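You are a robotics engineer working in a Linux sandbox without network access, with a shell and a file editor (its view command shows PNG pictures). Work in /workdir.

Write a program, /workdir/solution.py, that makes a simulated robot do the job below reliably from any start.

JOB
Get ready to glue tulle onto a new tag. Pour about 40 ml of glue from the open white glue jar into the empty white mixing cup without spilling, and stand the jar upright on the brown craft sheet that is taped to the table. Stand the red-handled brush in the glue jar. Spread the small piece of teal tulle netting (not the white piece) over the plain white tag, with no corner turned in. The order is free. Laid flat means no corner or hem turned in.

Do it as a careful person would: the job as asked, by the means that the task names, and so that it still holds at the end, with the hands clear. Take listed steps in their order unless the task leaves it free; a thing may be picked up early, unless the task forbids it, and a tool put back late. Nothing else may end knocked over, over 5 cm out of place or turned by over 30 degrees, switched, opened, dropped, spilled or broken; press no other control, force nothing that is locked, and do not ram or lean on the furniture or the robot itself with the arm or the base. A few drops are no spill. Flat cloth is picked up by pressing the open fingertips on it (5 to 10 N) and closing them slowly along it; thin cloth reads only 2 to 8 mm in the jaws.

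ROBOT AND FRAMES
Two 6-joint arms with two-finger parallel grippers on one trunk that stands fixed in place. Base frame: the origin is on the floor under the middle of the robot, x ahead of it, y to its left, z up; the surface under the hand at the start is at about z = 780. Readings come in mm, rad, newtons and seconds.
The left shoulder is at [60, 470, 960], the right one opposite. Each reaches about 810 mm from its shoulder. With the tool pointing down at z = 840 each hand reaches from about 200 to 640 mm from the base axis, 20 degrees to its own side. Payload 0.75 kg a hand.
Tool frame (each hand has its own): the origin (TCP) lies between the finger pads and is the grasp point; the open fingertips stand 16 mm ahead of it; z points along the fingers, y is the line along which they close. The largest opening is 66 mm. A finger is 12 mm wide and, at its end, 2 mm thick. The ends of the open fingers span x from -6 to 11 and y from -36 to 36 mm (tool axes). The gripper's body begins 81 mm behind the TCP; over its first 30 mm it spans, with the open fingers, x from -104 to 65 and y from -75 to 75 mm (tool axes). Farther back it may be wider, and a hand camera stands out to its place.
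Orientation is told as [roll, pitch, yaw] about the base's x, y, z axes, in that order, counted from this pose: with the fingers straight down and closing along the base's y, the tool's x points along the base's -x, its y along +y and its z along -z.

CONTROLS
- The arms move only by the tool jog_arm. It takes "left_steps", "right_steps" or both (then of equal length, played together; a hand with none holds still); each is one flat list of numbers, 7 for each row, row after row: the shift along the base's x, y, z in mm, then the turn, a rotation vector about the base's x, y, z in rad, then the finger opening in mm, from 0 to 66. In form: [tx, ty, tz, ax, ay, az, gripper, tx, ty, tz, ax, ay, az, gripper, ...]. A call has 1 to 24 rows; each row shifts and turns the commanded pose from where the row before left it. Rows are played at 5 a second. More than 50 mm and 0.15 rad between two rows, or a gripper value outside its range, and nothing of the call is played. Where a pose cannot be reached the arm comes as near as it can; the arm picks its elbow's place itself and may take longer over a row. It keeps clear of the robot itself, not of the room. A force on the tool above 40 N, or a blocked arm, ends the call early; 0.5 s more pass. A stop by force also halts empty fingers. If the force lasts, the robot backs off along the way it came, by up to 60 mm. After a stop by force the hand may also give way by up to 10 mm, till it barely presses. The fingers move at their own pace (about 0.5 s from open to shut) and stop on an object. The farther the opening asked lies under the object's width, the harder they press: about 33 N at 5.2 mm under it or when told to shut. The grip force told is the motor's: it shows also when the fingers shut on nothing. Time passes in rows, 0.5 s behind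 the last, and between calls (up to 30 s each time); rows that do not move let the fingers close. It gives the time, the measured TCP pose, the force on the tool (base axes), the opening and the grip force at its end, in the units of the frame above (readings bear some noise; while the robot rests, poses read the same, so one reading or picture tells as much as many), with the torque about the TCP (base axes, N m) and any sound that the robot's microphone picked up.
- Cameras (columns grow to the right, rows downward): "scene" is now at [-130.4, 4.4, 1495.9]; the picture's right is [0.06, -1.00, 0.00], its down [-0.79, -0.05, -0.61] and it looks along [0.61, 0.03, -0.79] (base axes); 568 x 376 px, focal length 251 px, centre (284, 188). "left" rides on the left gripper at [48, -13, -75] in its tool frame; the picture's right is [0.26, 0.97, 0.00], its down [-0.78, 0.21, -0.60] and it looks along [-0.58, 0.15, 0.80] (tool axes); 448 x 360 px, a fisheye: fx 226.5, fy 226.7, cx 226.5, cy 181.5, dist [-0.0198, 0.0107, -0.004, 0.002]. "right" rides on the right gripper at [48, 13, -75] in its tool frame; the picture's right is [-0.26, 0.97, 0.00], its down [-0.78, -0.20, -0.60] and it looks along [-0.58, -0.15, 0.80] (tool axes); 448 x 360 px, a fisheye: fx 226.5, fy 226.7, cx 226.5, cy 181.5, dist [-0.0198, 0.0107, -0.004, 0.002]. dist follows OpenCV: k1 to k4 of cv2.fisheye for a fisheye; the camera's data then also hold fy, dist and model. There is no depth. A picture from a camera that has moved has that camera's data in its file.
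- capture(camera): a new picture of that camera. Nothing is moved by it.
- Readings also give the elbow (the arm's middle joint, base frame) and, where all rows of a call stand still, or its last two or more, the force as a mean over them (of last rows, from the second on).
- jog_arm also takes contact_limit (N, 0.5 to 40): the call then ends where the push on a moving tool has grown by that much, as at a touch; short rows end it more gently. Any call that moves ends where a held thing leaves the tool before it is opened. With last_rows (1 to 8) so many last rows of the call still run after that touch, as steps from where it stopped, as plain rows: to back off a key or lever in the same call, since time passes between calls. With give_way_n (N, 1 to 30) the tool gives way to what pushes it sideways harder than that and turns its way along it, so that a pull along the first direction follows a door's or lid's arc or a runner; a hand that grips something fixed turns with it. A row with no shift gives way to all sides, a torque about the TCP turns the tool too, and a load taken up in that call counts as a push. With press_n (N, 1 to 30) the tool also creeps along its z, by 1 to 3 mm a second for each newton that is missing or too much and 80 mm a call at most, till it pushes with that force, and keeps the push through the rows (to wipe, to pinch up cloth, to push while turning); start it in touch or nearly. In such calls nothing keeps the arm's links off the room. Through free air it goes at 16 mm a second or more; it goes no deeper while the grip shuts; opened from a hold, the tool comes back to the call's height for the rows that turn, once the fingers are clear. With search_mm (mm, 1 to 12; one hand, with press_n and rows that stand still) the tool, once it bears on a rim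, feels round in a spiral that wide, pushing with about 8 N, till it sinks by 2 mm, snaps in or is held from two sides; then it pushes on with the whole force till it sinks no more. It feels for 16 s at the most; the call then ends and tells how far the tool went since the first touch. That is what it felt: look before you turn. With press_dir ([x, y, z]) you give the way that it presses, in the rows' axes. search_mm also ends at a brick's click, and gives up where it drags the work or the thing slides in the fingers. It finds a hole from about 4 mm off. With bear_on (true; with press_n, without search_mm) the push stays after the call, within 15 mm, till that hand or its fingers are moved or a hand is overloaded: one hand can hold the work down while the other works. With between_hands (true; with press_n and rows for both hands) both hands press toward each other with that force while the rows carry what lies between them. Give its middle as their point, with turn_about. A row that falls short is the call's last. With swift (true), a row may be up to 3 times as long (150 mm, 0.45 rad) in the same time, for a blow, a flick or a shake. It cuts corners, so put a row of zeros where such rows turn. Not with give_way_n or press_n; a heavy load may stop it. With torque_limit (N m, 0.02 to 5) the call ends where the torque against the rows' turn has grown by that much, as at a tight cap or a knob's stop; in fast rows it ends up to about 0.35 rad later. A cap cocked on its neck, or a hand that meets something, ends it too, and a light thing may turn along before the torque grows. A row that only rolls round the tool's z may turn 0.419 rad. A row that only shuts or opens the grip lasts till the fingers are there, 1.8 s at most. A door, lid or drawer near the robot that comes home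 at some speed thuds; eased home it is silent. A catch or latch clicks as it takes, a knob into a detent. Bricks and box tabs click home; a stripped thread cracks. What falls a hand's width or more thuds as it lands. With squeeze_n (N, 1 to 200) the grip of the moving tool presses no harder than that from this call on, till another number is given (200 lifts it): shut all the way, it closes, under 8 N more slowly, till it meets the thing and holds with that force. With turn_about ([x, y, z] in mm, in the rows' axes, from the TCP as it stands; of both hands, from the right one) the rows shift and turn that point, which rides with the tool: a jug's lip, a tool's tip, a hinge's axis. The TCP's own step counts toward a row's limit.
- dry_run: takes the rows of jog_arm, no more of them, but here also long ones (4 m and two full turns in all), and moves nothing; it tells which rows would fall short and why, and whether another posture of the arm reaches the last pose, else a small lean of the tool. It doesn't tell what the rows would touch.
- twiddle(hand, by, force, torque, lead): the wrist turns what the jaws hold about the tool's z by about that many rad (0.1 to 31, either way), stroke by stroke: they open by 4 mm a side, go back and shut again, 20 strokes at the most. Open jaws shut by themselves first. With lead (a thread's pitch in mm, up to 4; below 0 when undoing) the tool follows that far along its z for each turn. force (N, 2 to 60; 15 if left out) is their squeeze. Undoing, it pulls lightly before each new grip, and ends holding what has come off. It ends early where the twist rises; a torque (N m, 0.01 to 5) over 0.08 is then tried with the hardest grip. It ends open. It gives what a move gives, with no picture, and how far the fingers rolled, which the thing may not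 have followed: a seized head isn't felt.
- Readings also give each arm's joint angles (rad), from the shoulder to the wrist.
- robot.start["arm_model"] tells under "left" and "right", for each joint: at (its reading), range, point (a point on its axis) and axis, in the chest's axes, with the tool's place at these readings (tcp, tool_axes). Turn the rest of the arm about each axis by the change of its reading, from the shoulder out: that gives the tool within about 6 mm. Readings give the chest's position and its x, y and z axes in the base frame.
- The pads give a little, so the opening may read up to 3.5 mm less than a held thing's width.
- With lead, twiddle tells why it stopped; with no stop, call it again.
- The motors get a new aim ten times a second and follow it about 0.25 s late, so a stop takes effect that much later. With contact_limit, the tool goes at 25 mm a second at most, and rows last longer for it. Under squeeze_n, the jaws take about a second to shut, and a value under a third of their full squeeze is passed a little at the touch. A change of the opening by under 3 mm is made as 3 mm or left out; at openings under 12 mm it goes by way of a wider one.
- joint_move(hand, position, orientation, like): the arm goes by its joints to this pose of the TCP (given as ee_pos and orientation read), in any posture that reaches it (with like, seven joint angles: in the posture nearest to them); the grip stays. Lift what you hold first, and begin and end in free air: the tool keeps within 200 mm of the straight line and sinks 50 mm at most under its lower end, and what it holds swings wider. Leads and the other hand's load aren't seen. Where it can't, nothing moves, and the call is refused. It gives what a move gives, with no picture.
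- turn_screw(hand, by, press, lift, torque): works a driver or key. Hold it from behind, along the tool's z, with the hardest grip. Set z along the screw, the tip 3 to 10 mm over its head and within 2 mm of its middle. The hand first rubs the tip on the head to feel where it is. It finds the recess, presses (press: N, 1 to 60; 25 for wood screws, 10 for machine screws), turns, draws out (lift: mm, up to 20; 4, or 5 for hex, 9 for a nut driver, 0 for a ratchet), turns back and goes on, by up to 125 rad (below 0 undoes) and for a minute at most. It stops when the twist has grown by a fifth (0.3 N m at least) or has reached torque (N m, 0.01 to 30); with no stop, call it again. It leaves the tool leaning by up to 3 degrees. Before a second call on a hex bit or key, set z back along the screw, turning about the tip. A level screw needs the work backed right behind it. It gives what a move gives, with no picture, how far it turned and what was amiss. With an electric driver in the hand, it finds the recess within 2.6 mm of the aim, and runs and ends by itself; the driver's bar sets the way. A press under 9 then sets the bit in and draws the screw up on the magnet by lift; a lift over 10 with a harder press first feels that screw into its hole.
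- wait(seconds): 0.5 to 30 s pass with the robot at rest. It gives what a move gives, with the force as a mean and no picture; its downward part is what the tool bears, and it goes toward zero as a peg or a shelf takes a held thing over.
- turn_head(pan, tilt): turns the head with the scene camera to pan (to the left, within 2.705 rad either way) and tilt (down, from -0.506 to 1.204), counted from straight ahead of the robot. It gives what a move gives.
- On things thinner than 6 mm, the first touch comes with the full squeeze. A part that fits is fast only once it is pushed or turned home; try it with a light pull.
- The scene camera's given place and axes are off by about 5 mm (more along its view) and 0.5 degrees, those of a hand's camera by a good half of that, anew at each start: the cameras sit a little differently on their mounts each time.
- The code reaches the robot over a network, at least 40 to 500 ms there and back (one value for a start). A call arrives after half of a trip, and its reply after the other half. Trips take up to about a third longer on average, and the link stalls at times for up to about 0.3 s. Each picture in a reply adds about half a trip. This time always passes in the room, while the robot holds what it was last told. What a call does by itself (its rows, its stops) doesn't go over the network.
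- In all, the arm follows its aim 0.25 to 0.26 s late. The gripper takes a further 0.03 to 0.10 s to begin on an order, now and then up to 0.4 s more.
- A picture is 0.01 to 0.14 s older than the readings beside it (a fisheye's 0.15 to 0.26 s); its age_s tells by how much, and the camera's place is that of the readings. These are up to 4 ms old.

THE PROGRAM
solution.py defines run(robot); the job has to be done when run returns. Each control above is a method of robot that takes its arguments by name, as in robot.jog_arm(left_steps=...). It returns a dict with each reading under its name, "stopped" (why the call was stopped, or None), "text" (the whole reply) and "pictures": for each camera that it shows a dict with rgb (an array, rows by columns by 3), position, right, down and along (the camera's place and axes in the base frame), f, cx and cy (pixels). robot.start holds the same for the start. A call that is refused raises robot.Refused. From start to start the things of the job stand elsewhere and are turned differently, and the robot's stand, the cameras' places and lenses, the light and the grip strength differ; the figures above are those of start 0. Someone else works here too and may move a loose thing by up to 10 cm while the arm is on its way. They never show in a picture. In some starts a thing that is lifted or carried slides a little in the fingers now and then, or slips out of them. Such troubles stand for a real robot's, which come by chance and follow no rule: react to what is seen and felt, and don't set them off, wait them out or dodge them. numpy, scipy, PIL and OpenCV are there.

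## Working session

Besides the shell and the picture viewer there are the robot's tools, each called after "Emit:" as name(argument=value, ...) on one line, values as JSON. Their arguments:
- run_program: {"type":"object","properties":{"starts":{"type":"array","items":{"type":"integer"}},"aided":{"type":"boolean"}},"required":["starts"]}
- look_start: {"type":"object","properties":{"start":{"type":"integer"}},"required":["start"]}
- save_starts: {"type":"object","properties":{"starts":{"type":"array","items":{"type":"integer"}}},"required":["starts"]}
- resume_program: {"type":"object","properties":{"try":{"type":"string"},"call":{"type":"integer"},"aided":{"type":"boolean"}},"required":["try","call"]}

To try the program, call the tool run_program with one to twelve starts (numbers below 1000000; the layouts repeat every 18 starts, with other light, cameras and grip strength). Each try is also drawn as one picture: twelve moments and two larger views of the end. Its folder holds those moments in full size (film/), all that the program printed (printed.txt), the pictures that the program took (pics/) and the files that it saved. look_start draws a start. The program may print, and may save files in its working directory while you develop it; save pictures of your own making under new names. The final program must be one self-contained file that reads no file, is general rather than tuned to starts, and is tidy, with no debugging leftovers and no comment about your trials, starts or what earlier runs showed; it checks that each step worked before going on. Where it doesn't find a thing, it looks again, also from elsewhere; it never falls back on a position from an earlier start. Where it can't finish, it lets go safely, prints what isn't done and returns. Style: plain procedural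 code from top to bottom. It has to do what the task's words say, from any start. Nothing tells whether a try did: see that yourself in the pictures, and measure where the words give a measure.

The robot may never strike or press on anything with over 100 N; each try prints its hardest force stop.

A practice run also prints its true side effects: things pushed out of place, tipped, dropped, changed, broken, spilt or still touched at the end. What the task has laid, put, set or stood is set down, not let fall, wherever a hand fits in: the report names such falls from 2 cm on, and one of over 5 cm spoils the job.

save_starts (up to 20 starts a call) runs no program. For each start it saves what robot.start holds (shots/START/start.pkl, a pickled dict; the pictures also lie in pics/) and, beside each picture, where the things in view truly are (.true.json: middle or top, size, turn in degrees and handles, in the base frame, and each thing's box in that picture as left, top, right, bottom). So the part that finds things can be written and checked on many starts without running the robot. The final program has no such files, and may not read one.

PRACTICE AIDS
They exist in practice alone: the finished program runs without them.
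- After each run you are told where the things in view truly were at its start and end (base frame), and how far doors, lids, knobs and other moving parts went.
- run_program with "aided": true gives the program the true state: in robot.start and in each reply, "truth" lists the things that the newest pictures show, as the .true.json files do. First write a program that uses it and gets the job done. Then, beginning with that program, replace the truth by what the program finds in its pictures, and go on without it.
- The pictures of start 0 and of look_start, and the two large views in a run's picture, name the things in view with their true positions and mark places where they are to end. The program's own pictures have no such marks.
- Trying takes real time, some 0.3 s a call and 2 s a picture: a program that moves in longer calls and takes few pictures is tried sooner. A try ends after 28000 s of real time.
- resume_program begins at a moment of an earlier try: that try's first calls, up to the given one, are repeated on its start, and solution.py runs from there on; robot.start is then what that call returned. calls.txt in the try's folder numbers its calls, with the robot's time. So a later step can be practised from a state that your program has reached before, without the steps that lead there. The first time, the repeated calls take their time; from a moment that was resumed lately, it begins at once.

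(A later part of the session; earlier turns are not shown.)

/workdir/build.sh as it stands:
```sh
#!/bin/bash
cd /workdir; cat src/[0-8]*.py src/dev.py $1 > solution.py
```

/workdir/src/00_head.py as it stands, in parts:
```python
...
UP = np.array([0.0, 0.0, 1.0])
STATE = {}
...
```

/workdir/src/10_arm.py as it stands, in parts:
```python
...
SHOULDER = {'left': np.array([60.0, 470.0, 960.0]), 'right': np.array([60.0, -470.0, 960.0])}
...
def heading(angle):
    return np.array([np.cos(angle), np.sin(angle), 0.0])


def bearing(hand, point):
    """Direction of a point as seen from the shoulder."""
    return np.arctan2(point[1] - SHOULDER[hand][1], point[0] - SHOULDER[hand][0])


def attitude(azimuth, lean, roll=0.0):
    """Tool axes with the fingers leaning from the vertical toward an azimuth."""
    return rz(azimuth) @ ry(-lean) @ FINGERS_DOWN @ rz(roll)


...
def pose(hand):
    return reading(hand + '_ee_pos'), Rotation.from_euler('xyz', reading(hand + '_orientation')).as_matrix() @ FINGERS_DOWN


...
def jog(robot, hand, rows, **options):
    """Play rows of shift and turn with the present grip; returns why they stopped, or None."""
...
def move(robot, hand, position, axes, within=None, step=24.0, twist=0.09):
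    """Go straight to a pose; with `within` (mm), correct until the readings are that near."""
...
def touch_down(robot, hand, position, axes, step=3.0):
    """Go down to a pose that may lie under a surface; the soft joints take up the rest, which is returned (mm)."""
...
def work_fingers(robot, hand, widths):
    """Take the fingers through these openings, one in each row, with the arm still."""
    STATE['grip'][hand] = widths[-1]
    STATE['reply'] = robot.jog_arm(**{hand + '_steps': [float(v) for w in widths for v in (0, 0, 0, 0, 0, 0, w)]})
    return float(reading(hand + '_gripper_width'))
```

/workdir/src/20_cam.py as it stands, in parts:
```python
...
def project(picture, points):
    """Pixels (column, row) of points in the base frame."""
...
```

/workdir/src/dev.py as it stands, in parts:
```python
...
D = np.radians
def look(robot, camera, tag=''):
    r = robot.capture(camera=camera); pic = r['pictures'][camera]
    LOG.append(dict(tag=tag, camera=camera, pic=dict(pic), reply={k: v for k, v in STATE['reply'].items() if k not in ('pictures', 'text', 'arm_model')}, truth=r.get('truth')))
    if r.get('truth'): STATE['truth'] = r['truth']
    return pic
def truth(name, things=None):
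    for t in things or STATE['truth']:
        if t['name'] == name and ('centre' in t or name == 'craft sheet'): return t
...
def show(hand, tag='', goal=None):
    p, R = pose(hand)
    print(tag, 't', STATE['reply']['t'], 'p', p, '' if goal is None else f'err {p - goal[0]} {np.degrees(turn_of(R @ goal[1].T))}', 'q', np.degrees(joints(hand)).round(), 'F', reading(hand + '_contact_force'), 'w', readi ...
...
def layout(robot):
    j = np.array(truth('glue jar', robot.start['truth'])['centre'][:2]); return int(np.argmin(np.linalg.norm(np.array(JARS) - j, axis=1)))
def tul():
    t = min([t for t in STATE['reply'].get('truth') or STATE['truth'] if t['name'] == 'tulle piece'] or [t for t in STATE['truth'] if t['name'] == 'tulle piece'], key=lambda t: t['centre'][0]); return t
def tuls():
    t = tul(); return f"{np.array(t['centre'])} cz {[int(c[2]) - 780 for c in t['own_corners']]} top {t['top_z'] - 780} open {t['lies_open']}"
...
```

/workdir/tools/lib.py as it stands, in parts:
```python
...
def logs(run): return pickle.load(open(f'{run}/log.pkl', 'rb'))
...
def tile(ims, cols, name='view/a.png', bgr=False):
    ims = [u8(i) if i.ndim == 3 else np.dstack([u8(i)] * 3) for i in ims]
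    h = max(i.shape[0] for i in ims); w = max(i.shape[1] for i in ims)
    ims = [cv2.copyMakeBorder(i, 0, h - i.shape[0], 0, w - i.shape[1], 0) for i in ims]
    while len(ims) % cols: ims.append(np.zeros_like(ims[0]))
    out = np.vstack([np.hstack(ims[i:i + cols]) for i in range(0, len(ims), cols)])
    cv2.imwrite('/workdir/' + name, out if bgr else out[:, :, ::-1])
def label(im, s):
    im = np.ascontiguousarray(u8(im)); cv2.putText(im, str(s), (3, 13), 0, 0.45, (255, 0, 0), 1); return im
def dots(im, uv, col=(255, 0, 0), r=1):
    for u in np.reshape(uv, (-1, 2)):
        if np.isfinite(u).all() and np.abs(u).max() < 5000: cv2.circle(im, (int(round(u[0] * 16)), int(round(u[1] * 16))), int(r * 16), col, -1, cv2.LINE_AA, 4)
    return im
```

```bash
cd /workdir; cat runs/011_*/dev.txt
```

```text
L 0 lean 16 26 4 8
 w 1.6 [493.   0. 825.] cz [54, 53, 57, 29] top 57.0 open 0.69
 PLACED 8 [371. 115. 788.] cz [28, 2, 2, 6] top 28.0 open 0.84
 SPREAD 60 9 [375. 113. 788.] cz [24, 8, 2, 8] top 24.0 open 0.84
 SPREAD -60 9 [377. 107. 787.] cz [23, 4, 2, 9] top 23.0 open 0.9
 SPREAD 0 9 [382. 108. 786.] cz [22, 2, 2, 13] top 22.0 open 0.9
 tag moved [10. -4.  0.]
L 1 lean 18 26 10 8
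 w 1.5 [439. -60. 816.] cz [41, 40, 16, 26] top 48.0 open 0.73
 PLACED 9 [459. 132. 786.] cz [11, 9, 4, 2] top 15.0 open 0.9
 SPREAD 60 7 [453. 137. 787.] cz [14, 2, 5, 15] top 17.0 open 0.95
 SPREAD -60 10 [451. 141. 787.] cz [13, 2, 4, 14] top 17.0 open 0.95
 SPREAD 0 7 [453. 146. 787.] cz [13, 2, 4, 16] top 16.0 open 0.96
 tag moved [2. 0. 0.]
L 10 lean 18 26 10 12
 w 1.6 [444. -58. 825.] cz [48, 48, 50, 41] top 54.0 open 0.77
 PLACED 12 [437. 106. 791.] cz [31, 0, 20, 28] top 31.0 open 0.75
 SPREAD 60 13 [435. 105. 789.] cz [31, 1, 11, 32] top 32.0 open 0.75
 SPREAD -60 13 [436. 111. 790.] cz [31, 2, 12, 31] top 31.0 open 0.76
 SPREAD 0 13 [435. 107. 790.] cz [37, 1, 8, 30] top 37.0 open 0.69
 tag moved [ 2. -4.  0.]
L 11 lean 42 32 10 8
 w 1.5 [ 441. -155.  826.] cz [58, 50, 53, 37] top 60.0 open 0.64
 PLACED 7 [357. 298. 788.] cz [16, 4, 8, 11] top 20.0 open 0.87
 SPREAD 60 61 [357. 298. 788.] cz [16, 4, 8, 11] top 20.0 open 0.87
 SPREAD -60 9 [356. 299. 788.] cz [9, 8, 13, 22] top 22.0 open 0.9
 SPREAD 0 8 [356. 294. 787.] cz [8, 9, 12, 14] top 16.0 open 0.95
 tag moved [ 5. -3.  0.]
L 12 lean 42 26 10 4
 w 0.0 [ 447. -148.  784.] cz [12, 0, 1, 2] top 17.0 open 0.96
 w 0.0 [ 446. -148.  784.] cz [11, 0, 1, 2] top 16.0 open 0.97
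 w 0.0 [ 457. -144.  783.] cz [8, 0, 1, 2] top 13.0 open 0.97
L 14 lean 18 32 10 4
 w 1.4 [446. -51. 816.] cz [46, 15, 34, 24] top 52.0 open 0.78
 PLACED 4 [324. 197. 784.] cz [9, 1, 3, 5] top 13.0 open 0.96
 SPREAD 60 5 [325. 199. 788.] cz [22, 7, 2, 3] top 23.0 open 0.82
 SPREAD -60 5 [325. 193. 789.] cz [22, 12, 19, 6] top 22.0 open 0.8
 SPREAD 0 4 [320. 190. 787.] cz [20, 10, 5, 7] top 20.0 open 0.85
 tag moved [-3. -5.  0.]
L 3 lean 42 26 4 8
 w 1.4 [ 439. -153.  809.] cz [34, 0, 22, 25] top 51.0 open 0.66
 PLACED 8 [356. 179. 788.] cz [9, 5, 2, 19] top 19.0 open 0.82
 SPREAD 60 8 [359. 174. 786.] cz [17, 2, 2, 13] top 18.0 open 0.97
 SPREAD -60 44 [359. 174. 786.] cz [17, 2, 2, 13] top 18.0 open 0.97
 SPREAD 0 9 [364. 173. 787.] cz [21, 3, 1, 17] top 21.0 open 0.94
 tag moved [ 3. -1.  0.]
L 7 lean 18 26 4 4
 w 1.4 [445. -53. 821.] cz [50, 37, 30, 39] top 55.0 open 0.76
 PLACED 6 [470. 204. 786.] cz [11, 2, 1, 7] top 17.0 open 0.92
 SPREAD 60 4 [469. 204. 787.] cz [5, 2, 18, 2] top 18.0 open 0.9
 SPREAD -60 7 [467. 205. 787.] cz [6, 2, 18, 2] top 18.0 open 0.9
 SPREAD 0 4 [470. 211. 787.] cz [6, 2, 20, 2] top 20.0 open 0.9
 tag moved [0. 0. 0.]
```

```bash
cd /workdir && pip list 2>/dev/null | head -30; cat > /tmp/v.py <<'E'
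exec(open('/workdir/tools/lib.py').read())
ims=[]
for r in (10,14):
    for e in logs(f'runs/011_start{r}'):
        if e['tag'] in('lift','up','spread'):
            t=min([t for t in e['truth'] if t['name']=='tulle piece'],key=lambda t:t['centre'][0]); u=project(e['pic'],np.array(t['centre']))
            im=e['pic']['rgb'].copy(); dots(im,project(e['pic'],np.array(t['own_corners'])))
            ims.append(label(cv2.resize(cv2.getRectSubPix(im,(170,170),(float(u[0]),float(u[1]))),None,fx=2.2,fy=2.2,interpolation=cv2.INTER_CUBIC),f"{r} {e['tag']} {t['lies_open']}"))
tile([ims[i] for i in (0,1,2,4,5,6,7,9)],4)
E
python3 /tmp/v.py
```

```text
(no output)
```

View /workdir/view/a.png

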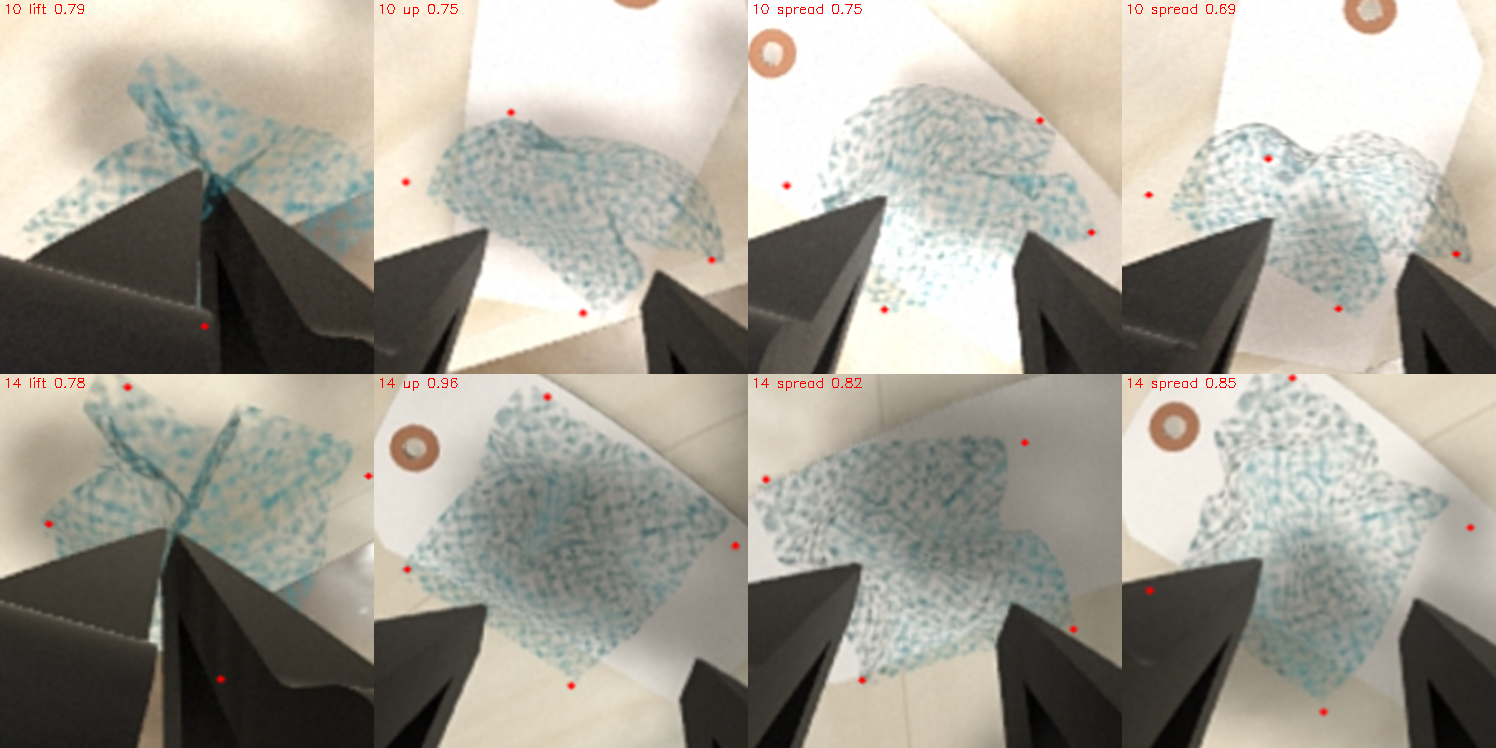

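```bash
cd /workdir && cat > tools/e11.py <<'E'
def trial(robot):
    h='right'
    move(robot, 'left', [300, 470, 1050], attitude(0, 0)); STATE['reply'] = robot.turn_head(pan=2, tilt=-0.5)
    c = np.array(tul()['centre']); c[2] = 781; az = bearing(h, c); print(tul())
    for a, lean, back, up in ((0, 0, -10, 35), (0, 30, -25, 22), (0, 40, -55, 22), (60, 30, -30, 22), (-60, 30, -30, 22), (60, 45, -60, 25), (-60, 45, -60, 25)):
        R = attitude(az + D(a), D(lean)); g = c - back * heading(az + D(a)) + UP * up - 16 * R[:, 2]
        try:
            move(robot, h, g + UP * 50, R); move(robot, h, g, R, within=2); look(robot, h, f'{a} {lean}'); move(robot, h, g + UP * 50, R)
        except Unfinished: print('no', a, lean)
    print(tul())
E
./build.sh tools/e11.py
```

```text
(no output)
```

Emit:
run_program(starts=[3], aided=true)

```text
start 3: the program ran to its end; ended at 49 s after 38 calls; force stops 0; side effects: none; picture: runs/012_start3/film.png
truly, at the start (base frame, mm): glue jar middle [483.0, 422.0, 822.0], turned -56.0 degrees; mixing cup middle [300.0, 343.0, 805.0], turned -153.0 degrees; craft sheet top [690.0, -30.0, 780.0], turned -90.0 degrees; glue brush middle [288.0, -155.0, 785.0], turned -90.0 degrees; tulle piece middle [440.0, -151.0, 783.0], its own corners [[400.0, -120.0, 780.0], [411.0, -192.0, 781.0], [480.0, -184.0, 781.0], [468.0, -109.0, 782.0]], 99% lying open; white chipboard tag top [353.0, 182.0, 781.0], turned 12.0 degrees; white chipboard tag middle [353.0, 182.0, 781.0], turned 12.0 degrees
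truly, at the end (base frame, mm): glue jar middle [483.0, 422.0, 822.0], turned -56.0 degrees; mixing cup middle [300.0, 343.0, 805.0], turned -153.0 degrees; craft sheet top [690.0, -30.0, 780.0], turned -90.0 degrees; glue brush middle [288.0, -155.0, 785.0], turned -90.0 degrees; tulle piece middle [440.0, -151.0, 783.0], its own corners [[400.0, -120.0, 780.0], [411.0, -192.0, 781.0], [480.0, -184.0, 781.0], [468.0, -109.0, 782.0]], 99% lying open; white chipboard tag top [353.0, 182.0, 781.0], turned 12.0 degrees; decorated tag middle [685.0, -51.0, 792.0], turned -87.0 degrees; paper towel middle [639.0, -299.0, 782.0], its own corners [[611.0, -216.0, 782.0], [561.0, -338.0, 781.0], [668.0, -382.0, 780.0], [718.0, -260.0, 781.0]], 100% lying open; glue jar lid middle [777.0, -175.0, 787.0], turned -90.0 degrees; white chipboard tag middle [353.0, 182.0, 781.0], turned 12.0 degrees; tulle piece middle [638.0, 191.0, 783.0], its own corners [[575.0, 236.0, 781.0], [578.0, 139.0, 781.0], [700.0, 138.0, 781.0], [697.0, 245.0, 782.0]], 92% lying open; grey chipboard tag middle [600.0, 530.0, 781.0], turned -88.0 degrees; brown chipboard tag middle [600.0, 330.0, 781.0], turned -87.0 degrees
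```

```bash
cd /workdir && cat runs/012_*/dev.txt;  cat > /tmp/v.py <<'E'
exec(open('/workdir/tools/lib.py').read())
ims=[]
for e in logs(f'runs/012_start3'):
    u=project(e['pic'],np.array([440,-151,783.]))
    ims.append(label(cv2.resize(cv2.getRectSubPix(e['pic']['rgb'],(260,200),(float(u[0]),float(u[1]))),None,fx=1.9,fy=1.9,interpolation=cv2.INTER_CUBIC),e['tag']))
tile(ims[:6],3)
E
python3 /tmp/v.py
```

```text
{'name': 'tulle piece', 'centre': [440.0, -151.0, 783.0], 'corners': [[480.0, -184.0, 781.0], [468.0, -109.0, 782.0], [400.0, -120.0, 780.0], [411.0, -192.0, 781.0]], 'top_z': 789.0, 'own_corners': [[400.0, -120.0, 780.0], [411.0, -192.0, 781.0], [480.0, -184.0, 781.0], [468.0, -109.0, 782.0]], 'lies_open': 0.99}
{'name': 'tulle piece', 'centre': [440.0, -151.0, 783.0], 'corners': [[480.0, -184.0, 781.0], [468.0, -109.0, 782.0], [400.0, -120.0, 780.0], [411.0, -192.0, 781.0]], 'top_z': 789.0, 'own_corners': [[400.0, -120.0, 780.0], [411.0, -192.0, 781.0], [480.0, -184.0, 781.0], [468.0, -109.0, 782.0]], 'lies_open': 0.99}
```

View /workdir/view/a.png

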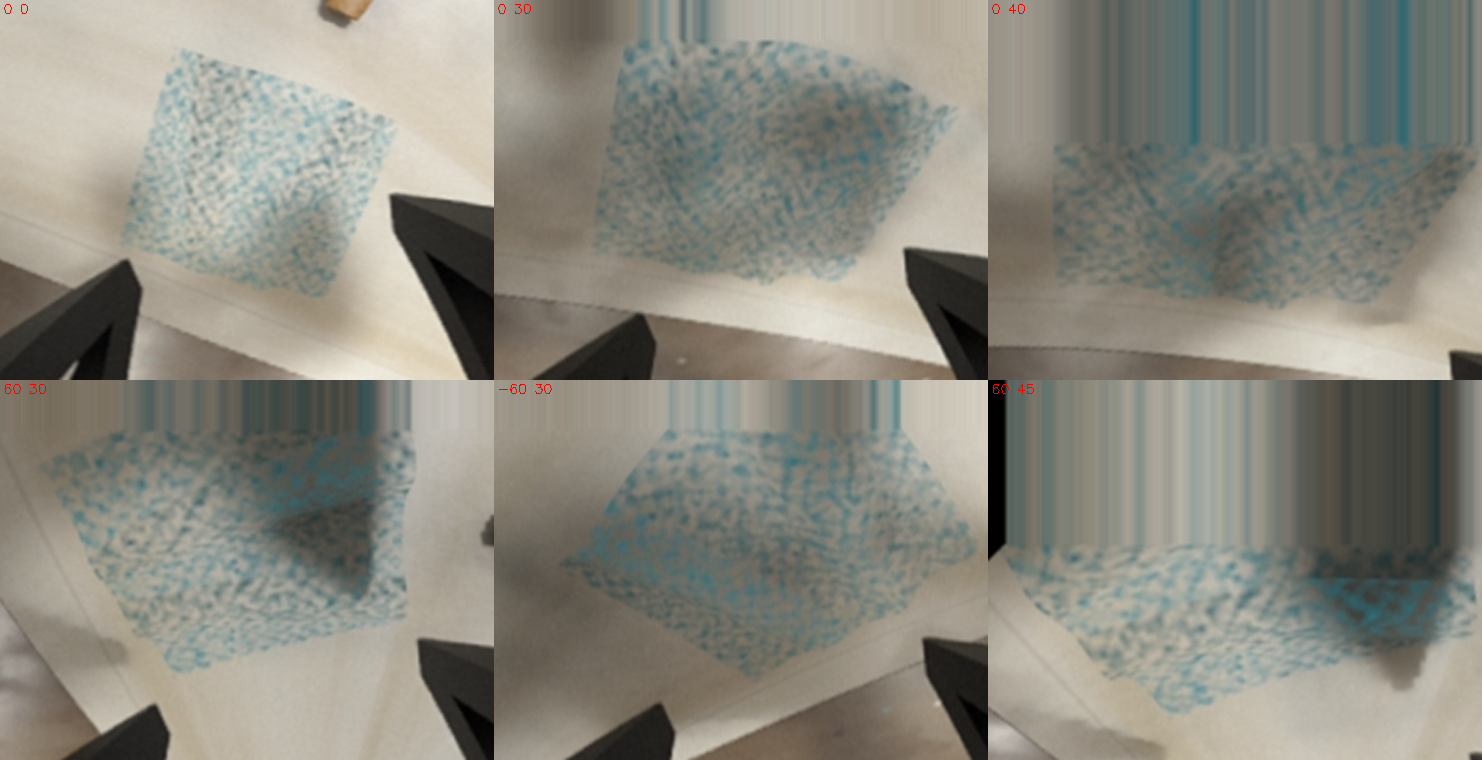

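```bash
cd /workdir
cat > tools/e12.py <<'E'
def reach(h, c, az):
    return next(D(l) for l in range(0, 70, 2) if np.linalg.norm(c + UP * 30 - 216 * attitude(az, D(l))[:, 2] - SHOULDER[h]) < 587)
def trial(robot):
    L = layout(robot)
    opening, deep, shut, extra, press = {0: (30, 5, 0, 10, 3), 1: (30, 5, 4, 10, 3), 3: (30, 8, 0, 10, 3), 6: (30, 8, 4, 10, 3), 7: (26, 5, 0, 14, 3), 10: (30, 5, 0, 20, 1), 11: (30, 8, 4, 20, 1), 12: (34, 5, 4, 10, 3), 13: (26, 8, 4, 14, 1), 14: (34, 8, 0, 10, 3)}[L]; h = 'left'
    tag = np.array(truth('white chipboard tag')['centre']) if truth('white chipboard tag') else None
    move(robot, 'right', [300, -470, 1050], attitude(0, 0)); STATE['reply'] = robot.turn_head(pan=0.1, tilt=0.9); look(robot, 'scene')
    if tag is None: tag = np.array(truth('white chipboard tag')['centre'])
    STATE['reply'] = robot.turn_head(pan=2, tilt=-0.5)
    c = np.array(tul()['centre']); c[2] = 781
    if c[1] < -100:
        to = c + [0, 105, 0]; R = attitude(bearing('right', to), 0); STATE['grip']['right'] = 0; g = c + UP * 16 + [0, 15, 0]
        move(robot, 'right', g + UP * 60, R); move(robot, 'right', g + UP * 20, R, within=3)
        s = touch_down(robot, 'right', g - UP * 5, R); STATE['lag']['right'] *= 1
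        jog(robot, 'right', [np.r_[0, 7, 0, 0, 0, 0]] * 15); show('right', 'dragged')
        move(robot, 'right', pose('right')[0] + UP * 60, R, step=8); look(robot, 'right', 'dragged'); print(f' DRAGGED {s:.0f}', tuls())
        move(robot, 'right', [300, -470, 1050], attitude(0, 0))
    for attempt in range(3):
        c = np.array(tul()['centre']); c[2] = 781
        az = bearing(h, c); lean = reach(h, c, az); R = attitude(az, lean); tip = 16 * R[:, 2] - UP * 6 * np.sin(lean)
        STATE['grip'][h] = opening
        if attempt == 0: print('L', L, 'lean', round(np.degrees(lean)), opening, deep, shut, extra, press); move(robot, h, c - tip + UP * 90, R)
        move(robot, h, c - tip + UP * 20, R, within=3, step=15)
        s = touch_down(robot, h, c - tip - UP * deep, R); z = pose(h)[0][2]
        w = work_fingers(robot, h, [w for w in np.arange(opening - 4, shut + 3, -4) for _ in (0, 1)] + [shut] * 4)
        p = pose(h)[0]
        move(robot, h, p + UP * 40, R, step=6, within=5); look(robot, h, 'lift'); print(f' s {s:.0f} w {w}', tuls())
        if tul()['centre'][2] > 797: break
        deep += 3
    else: return
    az = bearing(h, tag); R = attitude(az, lean); tip = 16 * R[:, 2] - UP * 6 * np.sin(lean)
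    g = tag - tip; g[2] = z + 1
    st = move(robot, h, g + UP * 45, R, step=15, within=3)
    if st: print(st)
    move(robot, h, g + UP * 15, R, step=6, within=2)
    s = touch_down(robot, h, g - UP * press, R)
    work_fingers(robot, h, list(np.arange(shut + 6, opening + extra + 1, 4)) + [opening + extra] * 2)
    move(robot, h, g + UP * 50, R, step=6); look(robot, h, 'up'); print(f' PLACED {s:.0f}', tuls())
    for k in range(3):
        if tul()['lies_open'] > 0.94: break
        k = np.array(tul()['own_corners']); d = min([k[0] - k[2], k[1] - k[3]], key=lambda d: np.hypot(*d[:2])); a = np.arctan2(d[1], d[0]) + np.pi / 2
        a = az + (a - az + np.pi / 2) % np.pi - np.pi / 2
        c = np.array(tul()['centre']); c[2] = 781; STATE['grip'][h] = 24; g = c + UP * 18; R = attitude(a, 0)
        move(robot, h, g + UP * 40, R, within=2, step=12); move(robot, h, g + UP * 12, R, within=2, step=6)
        s = touch_down(robot, h, g + UP * 1, R)
        work_fingers(robot, h, list(range(28, 66, 4)) + [66])
        move(robot, h, g + UP * 45, R, step=6); look(robot, h, 'spread'); print(f' SPREAD {np.degrees(a):.0f} {s:.1f}', tuls())
    print(' tag moved', np.array(truth('white chipboard tag')['centre']) - tag, 'off', np.array(tul()['centre']) - truth('white chipboard tag')['centre'])
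E
./build.sh tools/e12.py
```

```text
(no output)
```

Emit:
run_program(starts=[0,1,3,6,7,10,11,12,13,14], aided=true)

```text
start 0: the program ran to its end; ended at 80 s after 42 calls; force stops 0; side effects: none; picture: runs/013_start0/film.png
truly, at the start (base frame, mm): glue jar middle [492.0, 261.0, 822.0], turned 80.0 degrees; mixing cup middle [362.0, 340.0, 805.0], turned 40.0 degrees; craft sheet top [740.0, 120.0, 780.0], turned -90.0 degrees; glue brush middle [338.0, -5.0, 785.0], turned -90.0 degrees; tulle piece middle [490.0, -1.0, 783.0], its own corners [[450.0, 30.0, 780.0], [461.0, -42.0, 781.0], [530.0, -34.0, 781.0], [518.0, 41.0, 782.0]], 99% lying open; white chipboard tag top [370.0, 116.0, 781.0], turned -138.0 degrees; white chipboard tag middle [370.0, 116.0, 781.0], turned -138.0 degrees
truly, at the end (base frame, mm): glue brush middle [338.0, -5.0, 785.0], turned -90.0 degrees; tulle piece middle [394.0, 105.0, 788.0], its own corners [[367.0, 118.0, 811.0], [376.0, 57.0, 782.0], [438.0, 90.0, 784.0], [413.0, 150.0, 792.0]], 81% lying open; white chipboard tag top [373.0, 115.0, 781.0], turned -138.0 degrees; white chipboard tag middle [373.0, 115.0, 781.0], turned -138.0 degrees; decorated tag middle [736.0, 99.0, 792.0], turned -87.0 degrees; paper towel middle [689.0, -149.0, 782.0], its own corners [[661.0, -66.0, 782.0], [611.0, -188.0, 781.0], [717.0, -232.0, 780.0], [768.0, -110.0, 781.0]], 100% lying open; heat tool middle [647.0, -429.0, 805.0], turned -65.0 degrees

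start 1: the program ran to its end; ended at 77 s after 38 calls; force stops 0; side effects: none; picture: runs/013_start1/film.png
truly, at the start (base frame, mm): glue jar middle [459.0, 446.0, 822.0], turned -43.0 degrees; mixing cup middle [308.0, 271.0, 805.0], turned -146.0 degrees; craft sheet top [690.0, 70.0, 780.0], turned -90.0 degrees; glue brush middle [288.0, -55.0, 785.0], turned -90.0 degrees; tulle piece middle [440.0, -51.0, 783.0], its own corners [[400.0, -20.0, 780.0], [411.0, -92.0, 781.0], [480.0, -84.0, 781.0], [468.0, -9.0, 782.0]], 99% lying open; white chipboard tag top [448.0, 129.0, 781.0], turned -145.0 degrees; white chipboard tag middle [448.0, 129.0, 781.0], turned -145.0 degrees
truly, at the end (base frame, mm): mixing cup middle [308.0, 271.0, 805.0], turned -146.0 degrees; craft sheet top [690.0, 70.0, 780.0], turned -90.0 degrees; glue brush middle [288.0, -55.0, 785.0], turned -90.0 degrees; tulle piece middle [429.0, 148.0, 785.0], its own corners [[382.0, 157.0, 787.0], [417.0, 100.0, 781.0], [478.0, 134.0, 782.0], [438.0, 196.0, 783.0]], 96% lying open; white chipboard tag top [448.0, 129.0, 781.0], turned -145.0 degrees; white chipboard tag middle [448.0, 129.0, 781.0], turned -145.0 degrees; tulle piece middle [638.0, 291.0, 783.0], its own corners [[575.0, 336.0, 781.0], [578.0, 239.0, 781.0], [700.0, 238.0, 781.0], [697.0, 345.0, 782.0]], 92% lying open; decorated tag middle [685.0, 49.0, 792.0], turned -87.0 degrees; heat tool middle [597.0, -479.0, 805.0], turned -65.0 degrees; paper towel middle [639.0, -199.0, 782.0], its own corners [[611.0, -116.0, 782.0], [561.0, -238.0, 781.0], [668.0, -282.0, 780.0], [718.0, -160.0, 781.0]], 100% lying open; glue jar lid middle [777.0, -75.0, 787.0], turned -90.0 degrees
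truly, parts that move: heat tool switch slides from 0 (shut) to 10 (open) mm: 0 at the start, 0 to 0 on the way, 0 at the end

start 3: the program ran to its end; ended at 92 s after 46 calls; force stops 0; side effects: none; picture: runs/013_start3/film.png
truly, at the start (base frame, mm): glue jar middle [483.0, 422.0, 822.0], turned -56.0 degrees; mixing cup middle [300.0, 343.0, 805.0], turned -153.0 degrees; craft sheet top [690.0, -30.0, 780.0], turned -90.0 degrees; glue brush middle [288.0, -155.0, 785.0], turned -90.0 degrees; tulle piece middle [440.0, -151.0, 783.0], its own corners [[400.0, -120.0, 780.0], [411.0, -192.0, 781.0], [480.0, -184.0, 781.0], [468.0, -109.0, 782.0]], 99% lying open; white chipboard tag top [353.0, 182.0, 781.0], turned 12.0 degrees; white chipboard tag middle [353.0, 182.0, 781.0], turned 12.0 degrees
truly, at the end (base frame, mm): craft sheet top [690.0, -30.0, 780.0], turned -90.0 degrees; glue brush middle [288.0, -155.0, 785.0], turned -90.0 degrees; tulle piece middle [353.0, 186.0, 788.0], its own corners [[314.0, 199.0, 789.0], [337.0, 139.0, 783.0], [397.0, 174.0, 787.0], [372.0, 219.0, 810.0]], 79% lying open; white chipboard tag top [353.0, 182.0, 781.0], turned 12.0 degrees; white chipboard tag middle [353.0, 182.0, 781.0], turned 12.0 degrees; brown chipboard tag middle [600.0, 330.0, 781.0], turned -87.0 degrees; tulle piece middle [638.0, 191.0, 783.0], its own corners [[575.0, 236.0, 781.0], [578.0, 139.0, 781.0], [700.0, 138.0, 781.0], [697.0, 245.0, 782.0]], 92% lying open; decorated tag middle [685.0, -51.0, 792.0], turned -87.0 degrees; heat tool middle [597.0, -579.0, 805.0], turned -65.0 degrees; dream stamp middle [750.0, 335.0, 793.0], turned -84.0 degrees

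start 6: the program ran to its end; ended at 91 s after 43 calls; force stops 0; side effects: none; picture: runs/013_start6/film.png
truly, at the start (base frame, mm): glue jar middle [405.0, 181.0, 822.0], turned -79.0 degrees; mixing cup middle [359.0, 297.0, 805.0], turned 107.0 degrees; craft sheet top [690.0, 70.0, 780.0], turned -90.0 degrees; glue brush middle [288.0, -55.0, 785.0], turned -90.0 degrees; tulle piece middle [440.0, -51.0, 783.0], its own corners [[400.0, -20.0, 780.0], [411.0, -92.0, 781.0], [480.0, -84.0, 781.0], [468.0, -9.0, 782.0]], 99% lying open; white chipboard tag top [377.0, 74.0, 781.0], turned -86.0 degrees; white chipboard tag middle [377.0, 74.0, 781.0], turned -86.0 degrees
truly, at the end (base frame, mm): glue jar middle [405.0, 181.0, 822.0], turned -79.0 degrees; glue brush middle [288.0, -55.0, 785.0], turned -90.0 degrees; tulle piece middle [331.0, 109.0, 785.0], its own corners [[290.0, 130.0, 788.0], [308.0, 63.0, 782.0], [374.0, 86.0, 786.0], [354.0, 152.0, 792.0]], 90% lying open; white chipboard tag top [377.0, 74.0, 781.0], turned -86.0 degrees; white chipboard tag middle [377.0, 74.0, 781.0], turned -86.0 degrees; decorated tag middle [685.0, 49.0, 792.0], turned -87.0 degrees; tulle piece middle [638.0, 291.0, 783.0], its own corners [[575.0, 336.0, 781.0], [578.0, 239.0, 781.0], [700.0, 238.0, 781.0], [697.0, 345.0, 782.0]], 92% lying open; heat tool middle [597.0, -479.0, 805.0], turned -65.0 degrees; paper towel middle [639.0, -199.0, 782.0], its own corners [[611.0, -116.0, 782.0], [561.0, -238.0, 781.0], [668.0, -282.0, 780.0], [718.0, -160.0, 781.0]], 100% lying open

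start 7: the program ran to its end; ended at 41 s after 19 calls; force stops 0; side effects: none; picture: runs/013_start7/film.png
truly, at the start (base frame, mm): glue jar middle [437.0, 342.0, 822.0], turned 111.0 degrees; mixing cup middle [314.0, 261.0, 805.0], turned -131.0 degrees; craft sheet top [690.0, 70.0, 780.0], turned -90.0 degrees; glue brush middle [288.0, -55.0, 785.0], turned -90.0 degrees; tulle piece middle [440.0, -51.0, 783.0], its own corners [[400.0, -20.0, 780.0], [411.0, -92.0, 781.0], [480.0, -84.0, 781.0], [468.0, -9.0, 782.0]], 99% lying open; white chipboard tag top [464.0, 196.0, 782.0], turned -22.0 degrees; white chipboard tag middle [464.0, 196.0, 781.0], turned -22.0 degrees; brown chipboard tag middle [600.0, 430.0, 781.0], turned -87.0 degrees; tulle piece middle [638.0, 291.0, 783.0], its own corners [[575.0, 336.0, 781.0], [578.0, 238.0, 781.0], [700.0, 238.0, 781.0], [697.0, 345.0, 782.0]], 92% lying open
truly, at the end (base frame, mm): glue jar middle [437.0, 342.0, 822.0], turned 111.0 degrees; craft sheet top [690.0, 70.0, 780.0], turned -90.0 degrees; glue brush middle [288.0, -55.0, 785.0], turned -90.0 degrees; tulle piece middle [471.0, 207.0, 786.0], its own corners [[424.0, 224.0, 792.0], [456.0, 159.0, 782.0], [519.0, 189.0, 782.0], [486.0, 253.0, 787.0]], 95% lying open; white chipboard tag top [464.0, 196.0, 782.0], turned -22.0 degrees; white chipboard tag middle [464.0, 196.0, 781.0], turned -22.0 degrees; tulle piece middle [638.0, 291.0, 783.0], its own corners [[575.0, 336.0, 781.0], [578.0, 238.0, 781.0], [700.0, 238.0, 781.0], [697.0, 345.0, 782.0]], 92% lying open; decorated tag middle [685.0, 49.0, 792.0], turned -87.0 degrees; brown chipboard tag middle [600.0, 430.0, 781.0], turned -87.0 degrees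; dream stamp middle [750.0, 435.0, 793.0], turned -84.0 degrees; heat tool middle [597.0, -479.0, 805.0], turned -65.0 degrees; glue jar lid middle [777.0, -75.0, 787.0], turned -90.0 degrees; thanks stamp middle [740.0, 525.0, 793.0], turned -93.0 degrees; paper towel middle [639.0, -199.0, 782.0], its own corners [[611.0, -116.0, 782.0], [561.0, -238.0, 781.0], [667.0, -282.0, 780.0], [718.0, -160.0, 781.0]], 100% lying open

start 10: the program ran to its end; ended at 58 s after 27 calls; force stops 0; side effects: none; picture: runs/013_start10/film.png
truly, at the start (base frame, mm): glue jar middle [419.0, 249.0, 822.0], turned 84.0 degrees; mixing cup middle [309.0, 356.0, 805.0], turned -153.0 degrees; craft sheet top [690.0, 70.0, 780.0], turned -90.0 degrees; glue brush middle [288.0, -55.0, 785.0], turned -90.0 degrees; tulle piece middle [440.0, -51.0, 783.0], its own corners [[400.0, -20.0, 780.0], [411.0, -92.0, 781.0], [480.0, -84.0, 781.0], [468.0, -9.0, 782.0]], 99% lying open; white chipboard tag top [433.0, 109.0, 781.0], turned 47.0 degrees; white chipboard tag middle [433.0, 109.0, 781.0], turned 47.0 degrees
truly, at the end (base frame, mm): glue jar middle [419.0, 249.0, 822.0], turned 84.0 degrees; craft sheet top [690.0, 70.0, 780.0], turned -90.0 degrees; glue brush middle [288.0, -55.0, 785.0], turned -90.0 degrees; tulle piece middle [436.0, 125.0, 785.0], its own corners [[389.0, 141.0, 792.0], [422.0, 76.0, 786.0], [484.0, 106.0, 785.0], [450.0, 174.0, 784.0]], 97% lying open; white chipboard tag top [433.0, 109.0, 781.0], turned 47.0 degrees; white chipboard tag middle [433.0, 109.0, 781.0], turned 47.0 degrees; decorated tag middle [685.0, 49.0, 792.0], turned -87.0 degrees; tulle piece middle [638.0, 291.0, 783.0], its own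 corners [[575.0, 336.0, 781.0], [578.0, 238.0, 781.0], [700.0, 238.0, 781.0], [697.0, 345.0, 782.0]], 92% lying open; brown chipboard tag middle [600.0, 430.0, 781.0], turned -87.0 degrees; heat tool middle [597.0, -479.0, 805.0], turned -65.0 degrees; glue jar lid middle [777.0, -75.0, 787.0], turned -90.0 degrees

start 11: the program ran to its end; ended at 115 s after 46 calls; force stops 0; side effects: none; picture: runs/013_start11/film.png
truly, at the start (base frame, mm): glue jar middle [423.0, 470.0, 822.0], turned 128.0 degrees; mixing cup middle [271.0, 485.0, 805.0], turned -111.0 degrees; craft sheet top [690.0, -30.0, 780.0], turned -90.0 degrees; glue brush middle [288.0, -155.0, 785.0], turned -90.0 degrees; tulle piece middle [440.0, -151.0, 783.0], its own corners [[400.0, -120.0, 780.0], [411.0, -192.0, 781.0], [480.0, -184.0, 781.0], [468.0, -109.0, 782.0]], 99% lying open; white chipboard tag top [352.0, 313.0, 781.0], turned 139.0 degrees; heat tool switch middle [602.0, -590.0, 834.0], slid to 0.0 (shut 0.0, open 10.0); heat tool middle [597.0, -579.0, 805.0], turned -65.0 degrees; paper towel middle [639.0, -299.0, 782.0], its own corners [[611.0, -216.0, 782.0], [561.0, -338.0, 781.0], [668.0, -382.0, 780.0], [718.0, -260.0, 781.0]], 100% lying open; white chipboard tag middle [352.0, 313.0, 781.0], turned 139.0 degrees; sponge middle [715.0, -580.0, 796.0]
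truly, at the end (base frame, mm): glue jar middle [423.0, 470.0, 822.0], turned 128.0 degrees; mixing cup middle [271.0, 485.0, 805.0], turned -111.0 degrees; craft sheet top [690.0, -30.0, 780.0], turned -90.0 degrees; glue brush middle [288.0, -155.0, 785.0], turned -90.0 degrees; tulle piece middle [345.0, 295.0, 786.0], its own corners [[296.0, 299.0, 794.0], [344.0, 246.0, 786.0], [396.0, 292.0, 780.0], [346.0, 343.0, 788.0]], 94% lying open; white chipboard tag top [352.0, 313.0, 781.0], turned 139.0 degrees; white chipboard tag middle [352.0, 313.0, 781.0], turned 139.0 degrees; brown chipboard tag middle [600.0, 330.0, 781.0], turned -87.0 degrees; tulle piece middle [638.0, 191.0, 783.0], its own corners [[575.0, 236.0, 781.0], [578.0, 139.0, 781.0], [700.0, 138.0, 781.0], [697.0, 245.0, 782.0]], 92% lying open; grey chipboard tag middle [600.0, 530.0, 781.0], turned -88.0 degrees; dream stamp middle [750.0, 335.0, 793.0], turned -84.0 degrees; thanks stamp middle [740.0, 425.0, 793.0], turned -93.0 degrees
truly, parts that move: heat tool switch slides from 0 (shut) to 10 (open) mm: 0 at the start, 0 to 0 on the way, 0 at the end

start 12: the program ran to its end; ended at 72 s after 33 calls; force stops 0; side effects: none; picture: runs/013_start12/film.png
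truly, at the start (base frame, mm): glue jar middle [388.0, 258.0, 822.0], turned 92.0 degrees; mixing cup middle [357.0, 429.0, 805.0], turned 167.0 degrees; craft sheet top [690.0, -30.0, 780.0], turned -90.0 degrees; glue brush middle [288.0, -155.0, 785.0], turned -90.0 degrees; tulle piece middle [440.0, -151.0, 783.0], its own corners [[400.0, -120.0, 780.0], [411.0, -192.0, 781.0], [480.0, -184.0, 781.0], [468.0, -109.0, 782.0]], 99% lying open; white chipboard tag top [353.0, 127.0, 781.0], turned -144.0 degrees; white chipboard tag middle [353.0, 127.0, 781.0], turned -144.0 degrees
truly, at the end (base frame, mm): craft sheet top [690.0, -30.0, 780.0], turned -90.0 degrees; glue brush middle [288.0, -155.0, 785.0], turned -90.0 degrees; tulle piece middle [464.0, -29.0, 783.0], its own corners [[417.0, -10.0, 785.0], [443.0, -72.0, 780.0], [510.0, -53.0, 782.0], [480.0, 18.0, 783.0]], 94% lying open; white chipboard tag middle [353.0, 127.0, 781.0], turned -144.0 degrees; decorated tag middle [685.0, -51.0, 792.0], turned -87.0 degrees; tulle piece middle [638.0, 191.0, 783.0], its own corners [[575.0, 236.0, 781.0], [578.0, 138.0, 781.0], [700.0, 138.0, 781.0], [697.0, 245.0, 782.0]], 92% lying open; paper towel middle [639.0, -299.0, 782.0], its own corners [[611.0, -216.0, 782.0], [561.0, -338.0, 781.0], [667.0, -382.0, 780.0], [718.0, -260.0, 781.0]], 100% lying open; glue jar lid middle [777.0, -175.0, 787.0], turned -90.0 degrees

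start 13: the program ran to its end; ended at 50 s after 31 calls; force stops 0; side effects: none; picture: runs/013_start13/film.png
truly, at the start (base frame, mm): glue jar middle [421.0, 244.0, 822.0], turned -7.0 degrees; mixing cup middle [284.0, 288.0, 805.0], turned 35.0 degrees; craft sheet top [690.0, 70.0, 780.0], turned -90.0 degrees; glue brush middle [288.0, -55.0, 785.0], turned -90.0 degrees; tulle piece middle [440.0, -51.0, 783.0], its own corners [[400.0, -20.0, 780.0], [411.0, -92.0, 781.0], [480.0, -84.0, 781.0], [468.0, -9.0, 782.0]], 99% lying open; white chipboard tag top [343.0, 151.0, 781.0], turned 95.0 degrees; heat tool switch middle [602.0, -490.0, 834.0], slid to 0.0 (shut 0.0, open 10.0); heat tool middle [597.0, -479.0, 805.0], turned -65.0 degrees; white chipboard tag middle [343.0, 151.0, 781.0], turned 95.0 degrees; sponge middle [715.0, -480.0, 796.0]; paper towel middle [639.0, -199.0, 782.0], its own corners [[611.0, -116.0, 782.0], [561.0, -238.0, 781.0], [668.0, -282.0, 780.0], [718.0, -160.0, 781.0]], 100% lying open
truly, at the end (base frame, mm): craft sheet top [690.0, 70.0, 780.0], turned -90.0 degrees; glue brush middle [288.0, -55.0, 785.0], turned -90.0 degrees; tulle piece middle [450.0, -62.0, 784.0], its own corners [[412.0, -31.0, 795.0], [418.0, -92.0, 785.0], [487.0, -98.0, 784.0], [476.0, -25.0, 781.0]], 86% lying open; paper towel middle [639.0, -199.0, 782.0], its own corners [[611.0, -116.0, 782.0], [561.0, -238.0, 781.0], [668.0, -282.0, 780.0], [718.0, -160.0, 781.0]], 100% lying open; decorated tag middle [685.0, 49.0, 792.0], turned -87.0 degrees; glue jar lid middle [777.0, -75.0, 787.0], turned -90.0 degrees; heat tool middle [597.0, -479.0, 805.0], turned -65.0 degrees
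truly, parts that move: heat tool switch slides from 0 (shut) to 10 (open) mm: 0 at the start, 0 to 0 on the way, 0 at the end

start 14: the program ran to its end; ended at 46 s after 19 calls; force stops 0; side effects: none; picture: runs/013_start14/film.png
truly, at the start (base frame, mm): glue jar middle [463.0, 307.0, 822.0], turned -150.0 degrees; mixing cup middle [425.0, 441.0, 805.0], turned 167.0 degrees; craft sheet top [690.0, 70.0, 780.0], turned -90.0 degrees; glue brush middle [288.0, -55.0, 785.0], turned -90.0 degrees; tulle piece middle [440.0, -51.0, 783.0], its own corners [[400.0, -20.0, 780.0], [411.0, -92.0, 781.0], [480.0, -84.0, 781.0], [468.0, -9.0, 782.0]], 99% lying open; white chipboard tag top [330.0, 206.0, 781.0], turned 110.0 degrees; white chipboard tag middle [330.0, 206.0, 781.0], turned 110.0 degrees; brown chipboard tag middle [600.0, 430.0, 781.0], turned -87.0 degrees
truly, at the end (base frame, mm): glue jar middle [463.0, 307.0, 822.0], turned -150.0 degrees; craft sheet top [690.0, 70.0, 780.0], turned -90.0 degrees; glue brush middle [288.0, -55.0, 785.0], turned -90.0 degrees; tulle piece middle [325.0, 197.0, 785.0], its own corners [[283.0, 224.0, 793.0], [298.0, 156.0, 782.0], [367.0, 167.0, 782.0], [348.0, 242.0, 785.0]], 96% lying open; white chipboard tag top [329.0, 204.0, 781.0], turned 110.0 degrees; white chipboard tag middle [329.0, 204.0, 781.0], turned 110.0 degrees; tulle piece middle [638.0, 291.0, 783.0], its own corners [[575.0, 336.0, 781.0], [578.0, 239.0, 781.0], [700.0, 238.0, 781.0], [697.0, 345.0, 782.0]], 92% lying open; brown chipboard tag middle [600.0, 430.0, 781.0], turned -87.0 degrees; decorated tag middle [685.0, 49.0, 792.0], turned -87.0 degrees; heat tool middle [597.0, -479.0, 805.0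], turned -65.0 degrees
```

```bash
cd /workdir; cat runs/013_*/dev.txt
```

```text
L 0 lean 16 30 5 0 10 3
 s 10 w 1.6 [491.  -1. 819.] cz [52, 27, 36, 23] top 52.0 open 0.72
 PLACED 3 [368. 118. 788.] cz [33, 2, 2, 12] top 33.0 open 0.78
 SPREAD -128 0.1 [384. 107. 788.] cz [32, 2, 3, 11] top 32.0 open 0.8
 SPREAD -120 3.4 [378. 111. 788.] cz [31, 2, 2, 12] top 31.0 open 0.8
 SPREAD -114 1.5 [394. 105. 788.] cz [31, 2, 4, 12] top 31.0 open 0.81
 tag moved [ 3. -1.  0.] off [ 21. -10.   7.]
L 1 lean 18 30 5 4 10 3
 s 2 w 4.5 [434. -53. 809.] cz [34, 3, 20, 20] top 47.0 open 0.65
 PLACED 4 [454. 135. 785.] cz [11, 2, 2, 3] top 14.0 open 0.9
 SPREAD -101 0.1 [439. 145. 785.] cz [7, 2, 2, 3] top 12.0 open 0.93
 SPREAD -102 -0.1 [429. 148. 785.] cz [7, 1, 2, 3] top 11.0 open 0.96
 tag moved [0. 0. 0.] off [-19.  19.   4.]
L 10 lean 18 30 5 0 20 1
 s 6 w 1.4 [447. -53. 818.] cz [32, 60, 34, 26] top 64.0 open 0.57
 PLACED 1 [427. 106. 787.] cz [6, 16, 4, 6] top 20.0 open 0.94
 SPREAD -18 -1.2 [436. 125. 785.] cz [12, 6, 5, 4] top 14.0 open 0.97
 tag moved [0. 0. 0.] off [ 3. 16.  4.]
dragged t 16.6 p [442.1 -33.4 797.3]  q [49. 58. 46. -0. 76.  1.] F [-16.7 -21.4   9. ] w 0.0 18.6 
 DRAGGED 5 [441. -49. 783.] cz [0, 1, 1, 4] top 10.0 open 0.99
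L 11 lean 18 30 8 4 20 1
 s 9 w 3.6 [447. -50. 821.] cz [51, 28, 43, 32] top 54.0 open 0.72
 PLACED 2 [347. 303. 786.] cz [12, 8, 0, 8] top 15.0 open 0.92
 SPREAD -2 0.5 [347. 302. 787.] cz [16, 6, 0, 10] top 17.0 open 0.91
 SPREAD -4 -0.4 [346. 298. 786.] cz [14, 6, 0, 8] top 16.0 open 0.94
 SPREAD -2 -0.2 [345. 295. 786.] cz [14, 6, 0, 8] top 16.0 open 0.94
 tag moved [0. 0. 0.] off [ -7. -18.   5.]
dragged t 19.4 p [443.5 -32.6 797.8]  q [49. 58. 45. -0. 76.  1.] F [-16.7 -21.8   8.9] w 0.0 21.6 
 DRAGGED 5 [444. -49. 783.] cz [0, 1, 1, 4] top 10.0 open 1.0
L 12 lean 18 34 5 4 10 3
 s 7 w 3.7 [448. -41. 783.] cz [0, 0, 2, 3] top 9.0 open 0.97
 s 10 w 3.7 [456. -37. 783.] cz [2, 0, 1, 3] top 9.0 open 0.95
 s 14 w 3.4 [464. -29. 783.] cz [5, 0, 2, 3] top 12.0 open 0.94
L 13 lean 18 26 8 4 14 1
 s 11 w 3.0 [445. -53. 784.] cz [5, 7, 1, 1] top 12.0 open 0.95
 s 14 w 3.0 [448. -62. 784.] cz [11, 3, 4, 2] top 16.0 open 0.92
 s 17 w 3.8 [450. -62. 784.] cz [15, 5, 4, 1] top 20.0 open 0.86
L 14 lean 18 34 8 0 10 3
 s 10 w 1.2 [444. -51. 809.] cz [58, 43, 1, 5] top 58.0 open 0.7
 PLACED 3 [325. 197. 785.] cz [13, 2, 2, 5] top 17.0 open 0.96
 tag moved [-1. -2.  0.] off [-4. -7.  4.]
dragged t 19.3 p [441.9 -33.1 795.6]  q [49. 58. 45. -0. 76.  1.] F [-14.5 -19.3   8.1] w 0.0 26.1 
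 DRAGGED 4 [441. -46. 783.] cz [0, 1, 1, 4] top 10.0 open 1.0
L 3 lean 16 30 8 0 10 3
 s 9 w 1.6 [444. -55. 819.] cz [50, 25, 57, 27] top 57.0 open 0.73
 PLACED 3 [359. 184. 790.] cz [12, 2, 29, 28] top 29.0 open 0.76
 SPREAD -107 -0.3 [364. 182. 788.] cz [11, 2, 7, 29] top 29.0 open 0.8
 SPREAD -106 2.4 [352. 186. 788.] cz [10, 3, 7, 30] top 30.0 open 0.8
 SPREAD -107 0.2 [353. 186. 788.] cz [9, 3, 7, 30] top 30.0 open 0.79
 tag moved [0. 0. 0.] off [0. 4. 7.]
L 6 lean 18 30 8 4 10 3
 s 8 w 3.9 [441. -56. 816.] cz [60, 30, 24, 15] top 60.0 open 0.73
 PLACED 3 [377.  74. 787.] cz [11, 0, 20, 16] top 20.0 open 0.86
 SPREAD -126 -0.5 [361.  86. 786.] cz [7, 2, 5, 19] top 19.0 open 0.91
 SPREAD -123 0.4 [345.  98. 786.] cz [8, 2, 5, 16] top 16.0 open 0.91
 SPREAD -121 0.5 [331. 109. 785.] cz [8, 2, 6, 12] top 12.0 open 0.9
 tag moved [0. 0. 0.] off [-46.  35.   4.]
L 7 lean 18 26 5 0 14 3
 s 4 w 1.4 [439. -52. 817.] cz [56, 15, 25, 40] top 57.0 open 0.7
 PLACED 4 [471. 207. 786.] cz [12, 2, 2, 7] top 15.0 open 0.95
 tag moved [0. 0. 0.] off [ 7. 11.  5.]
```

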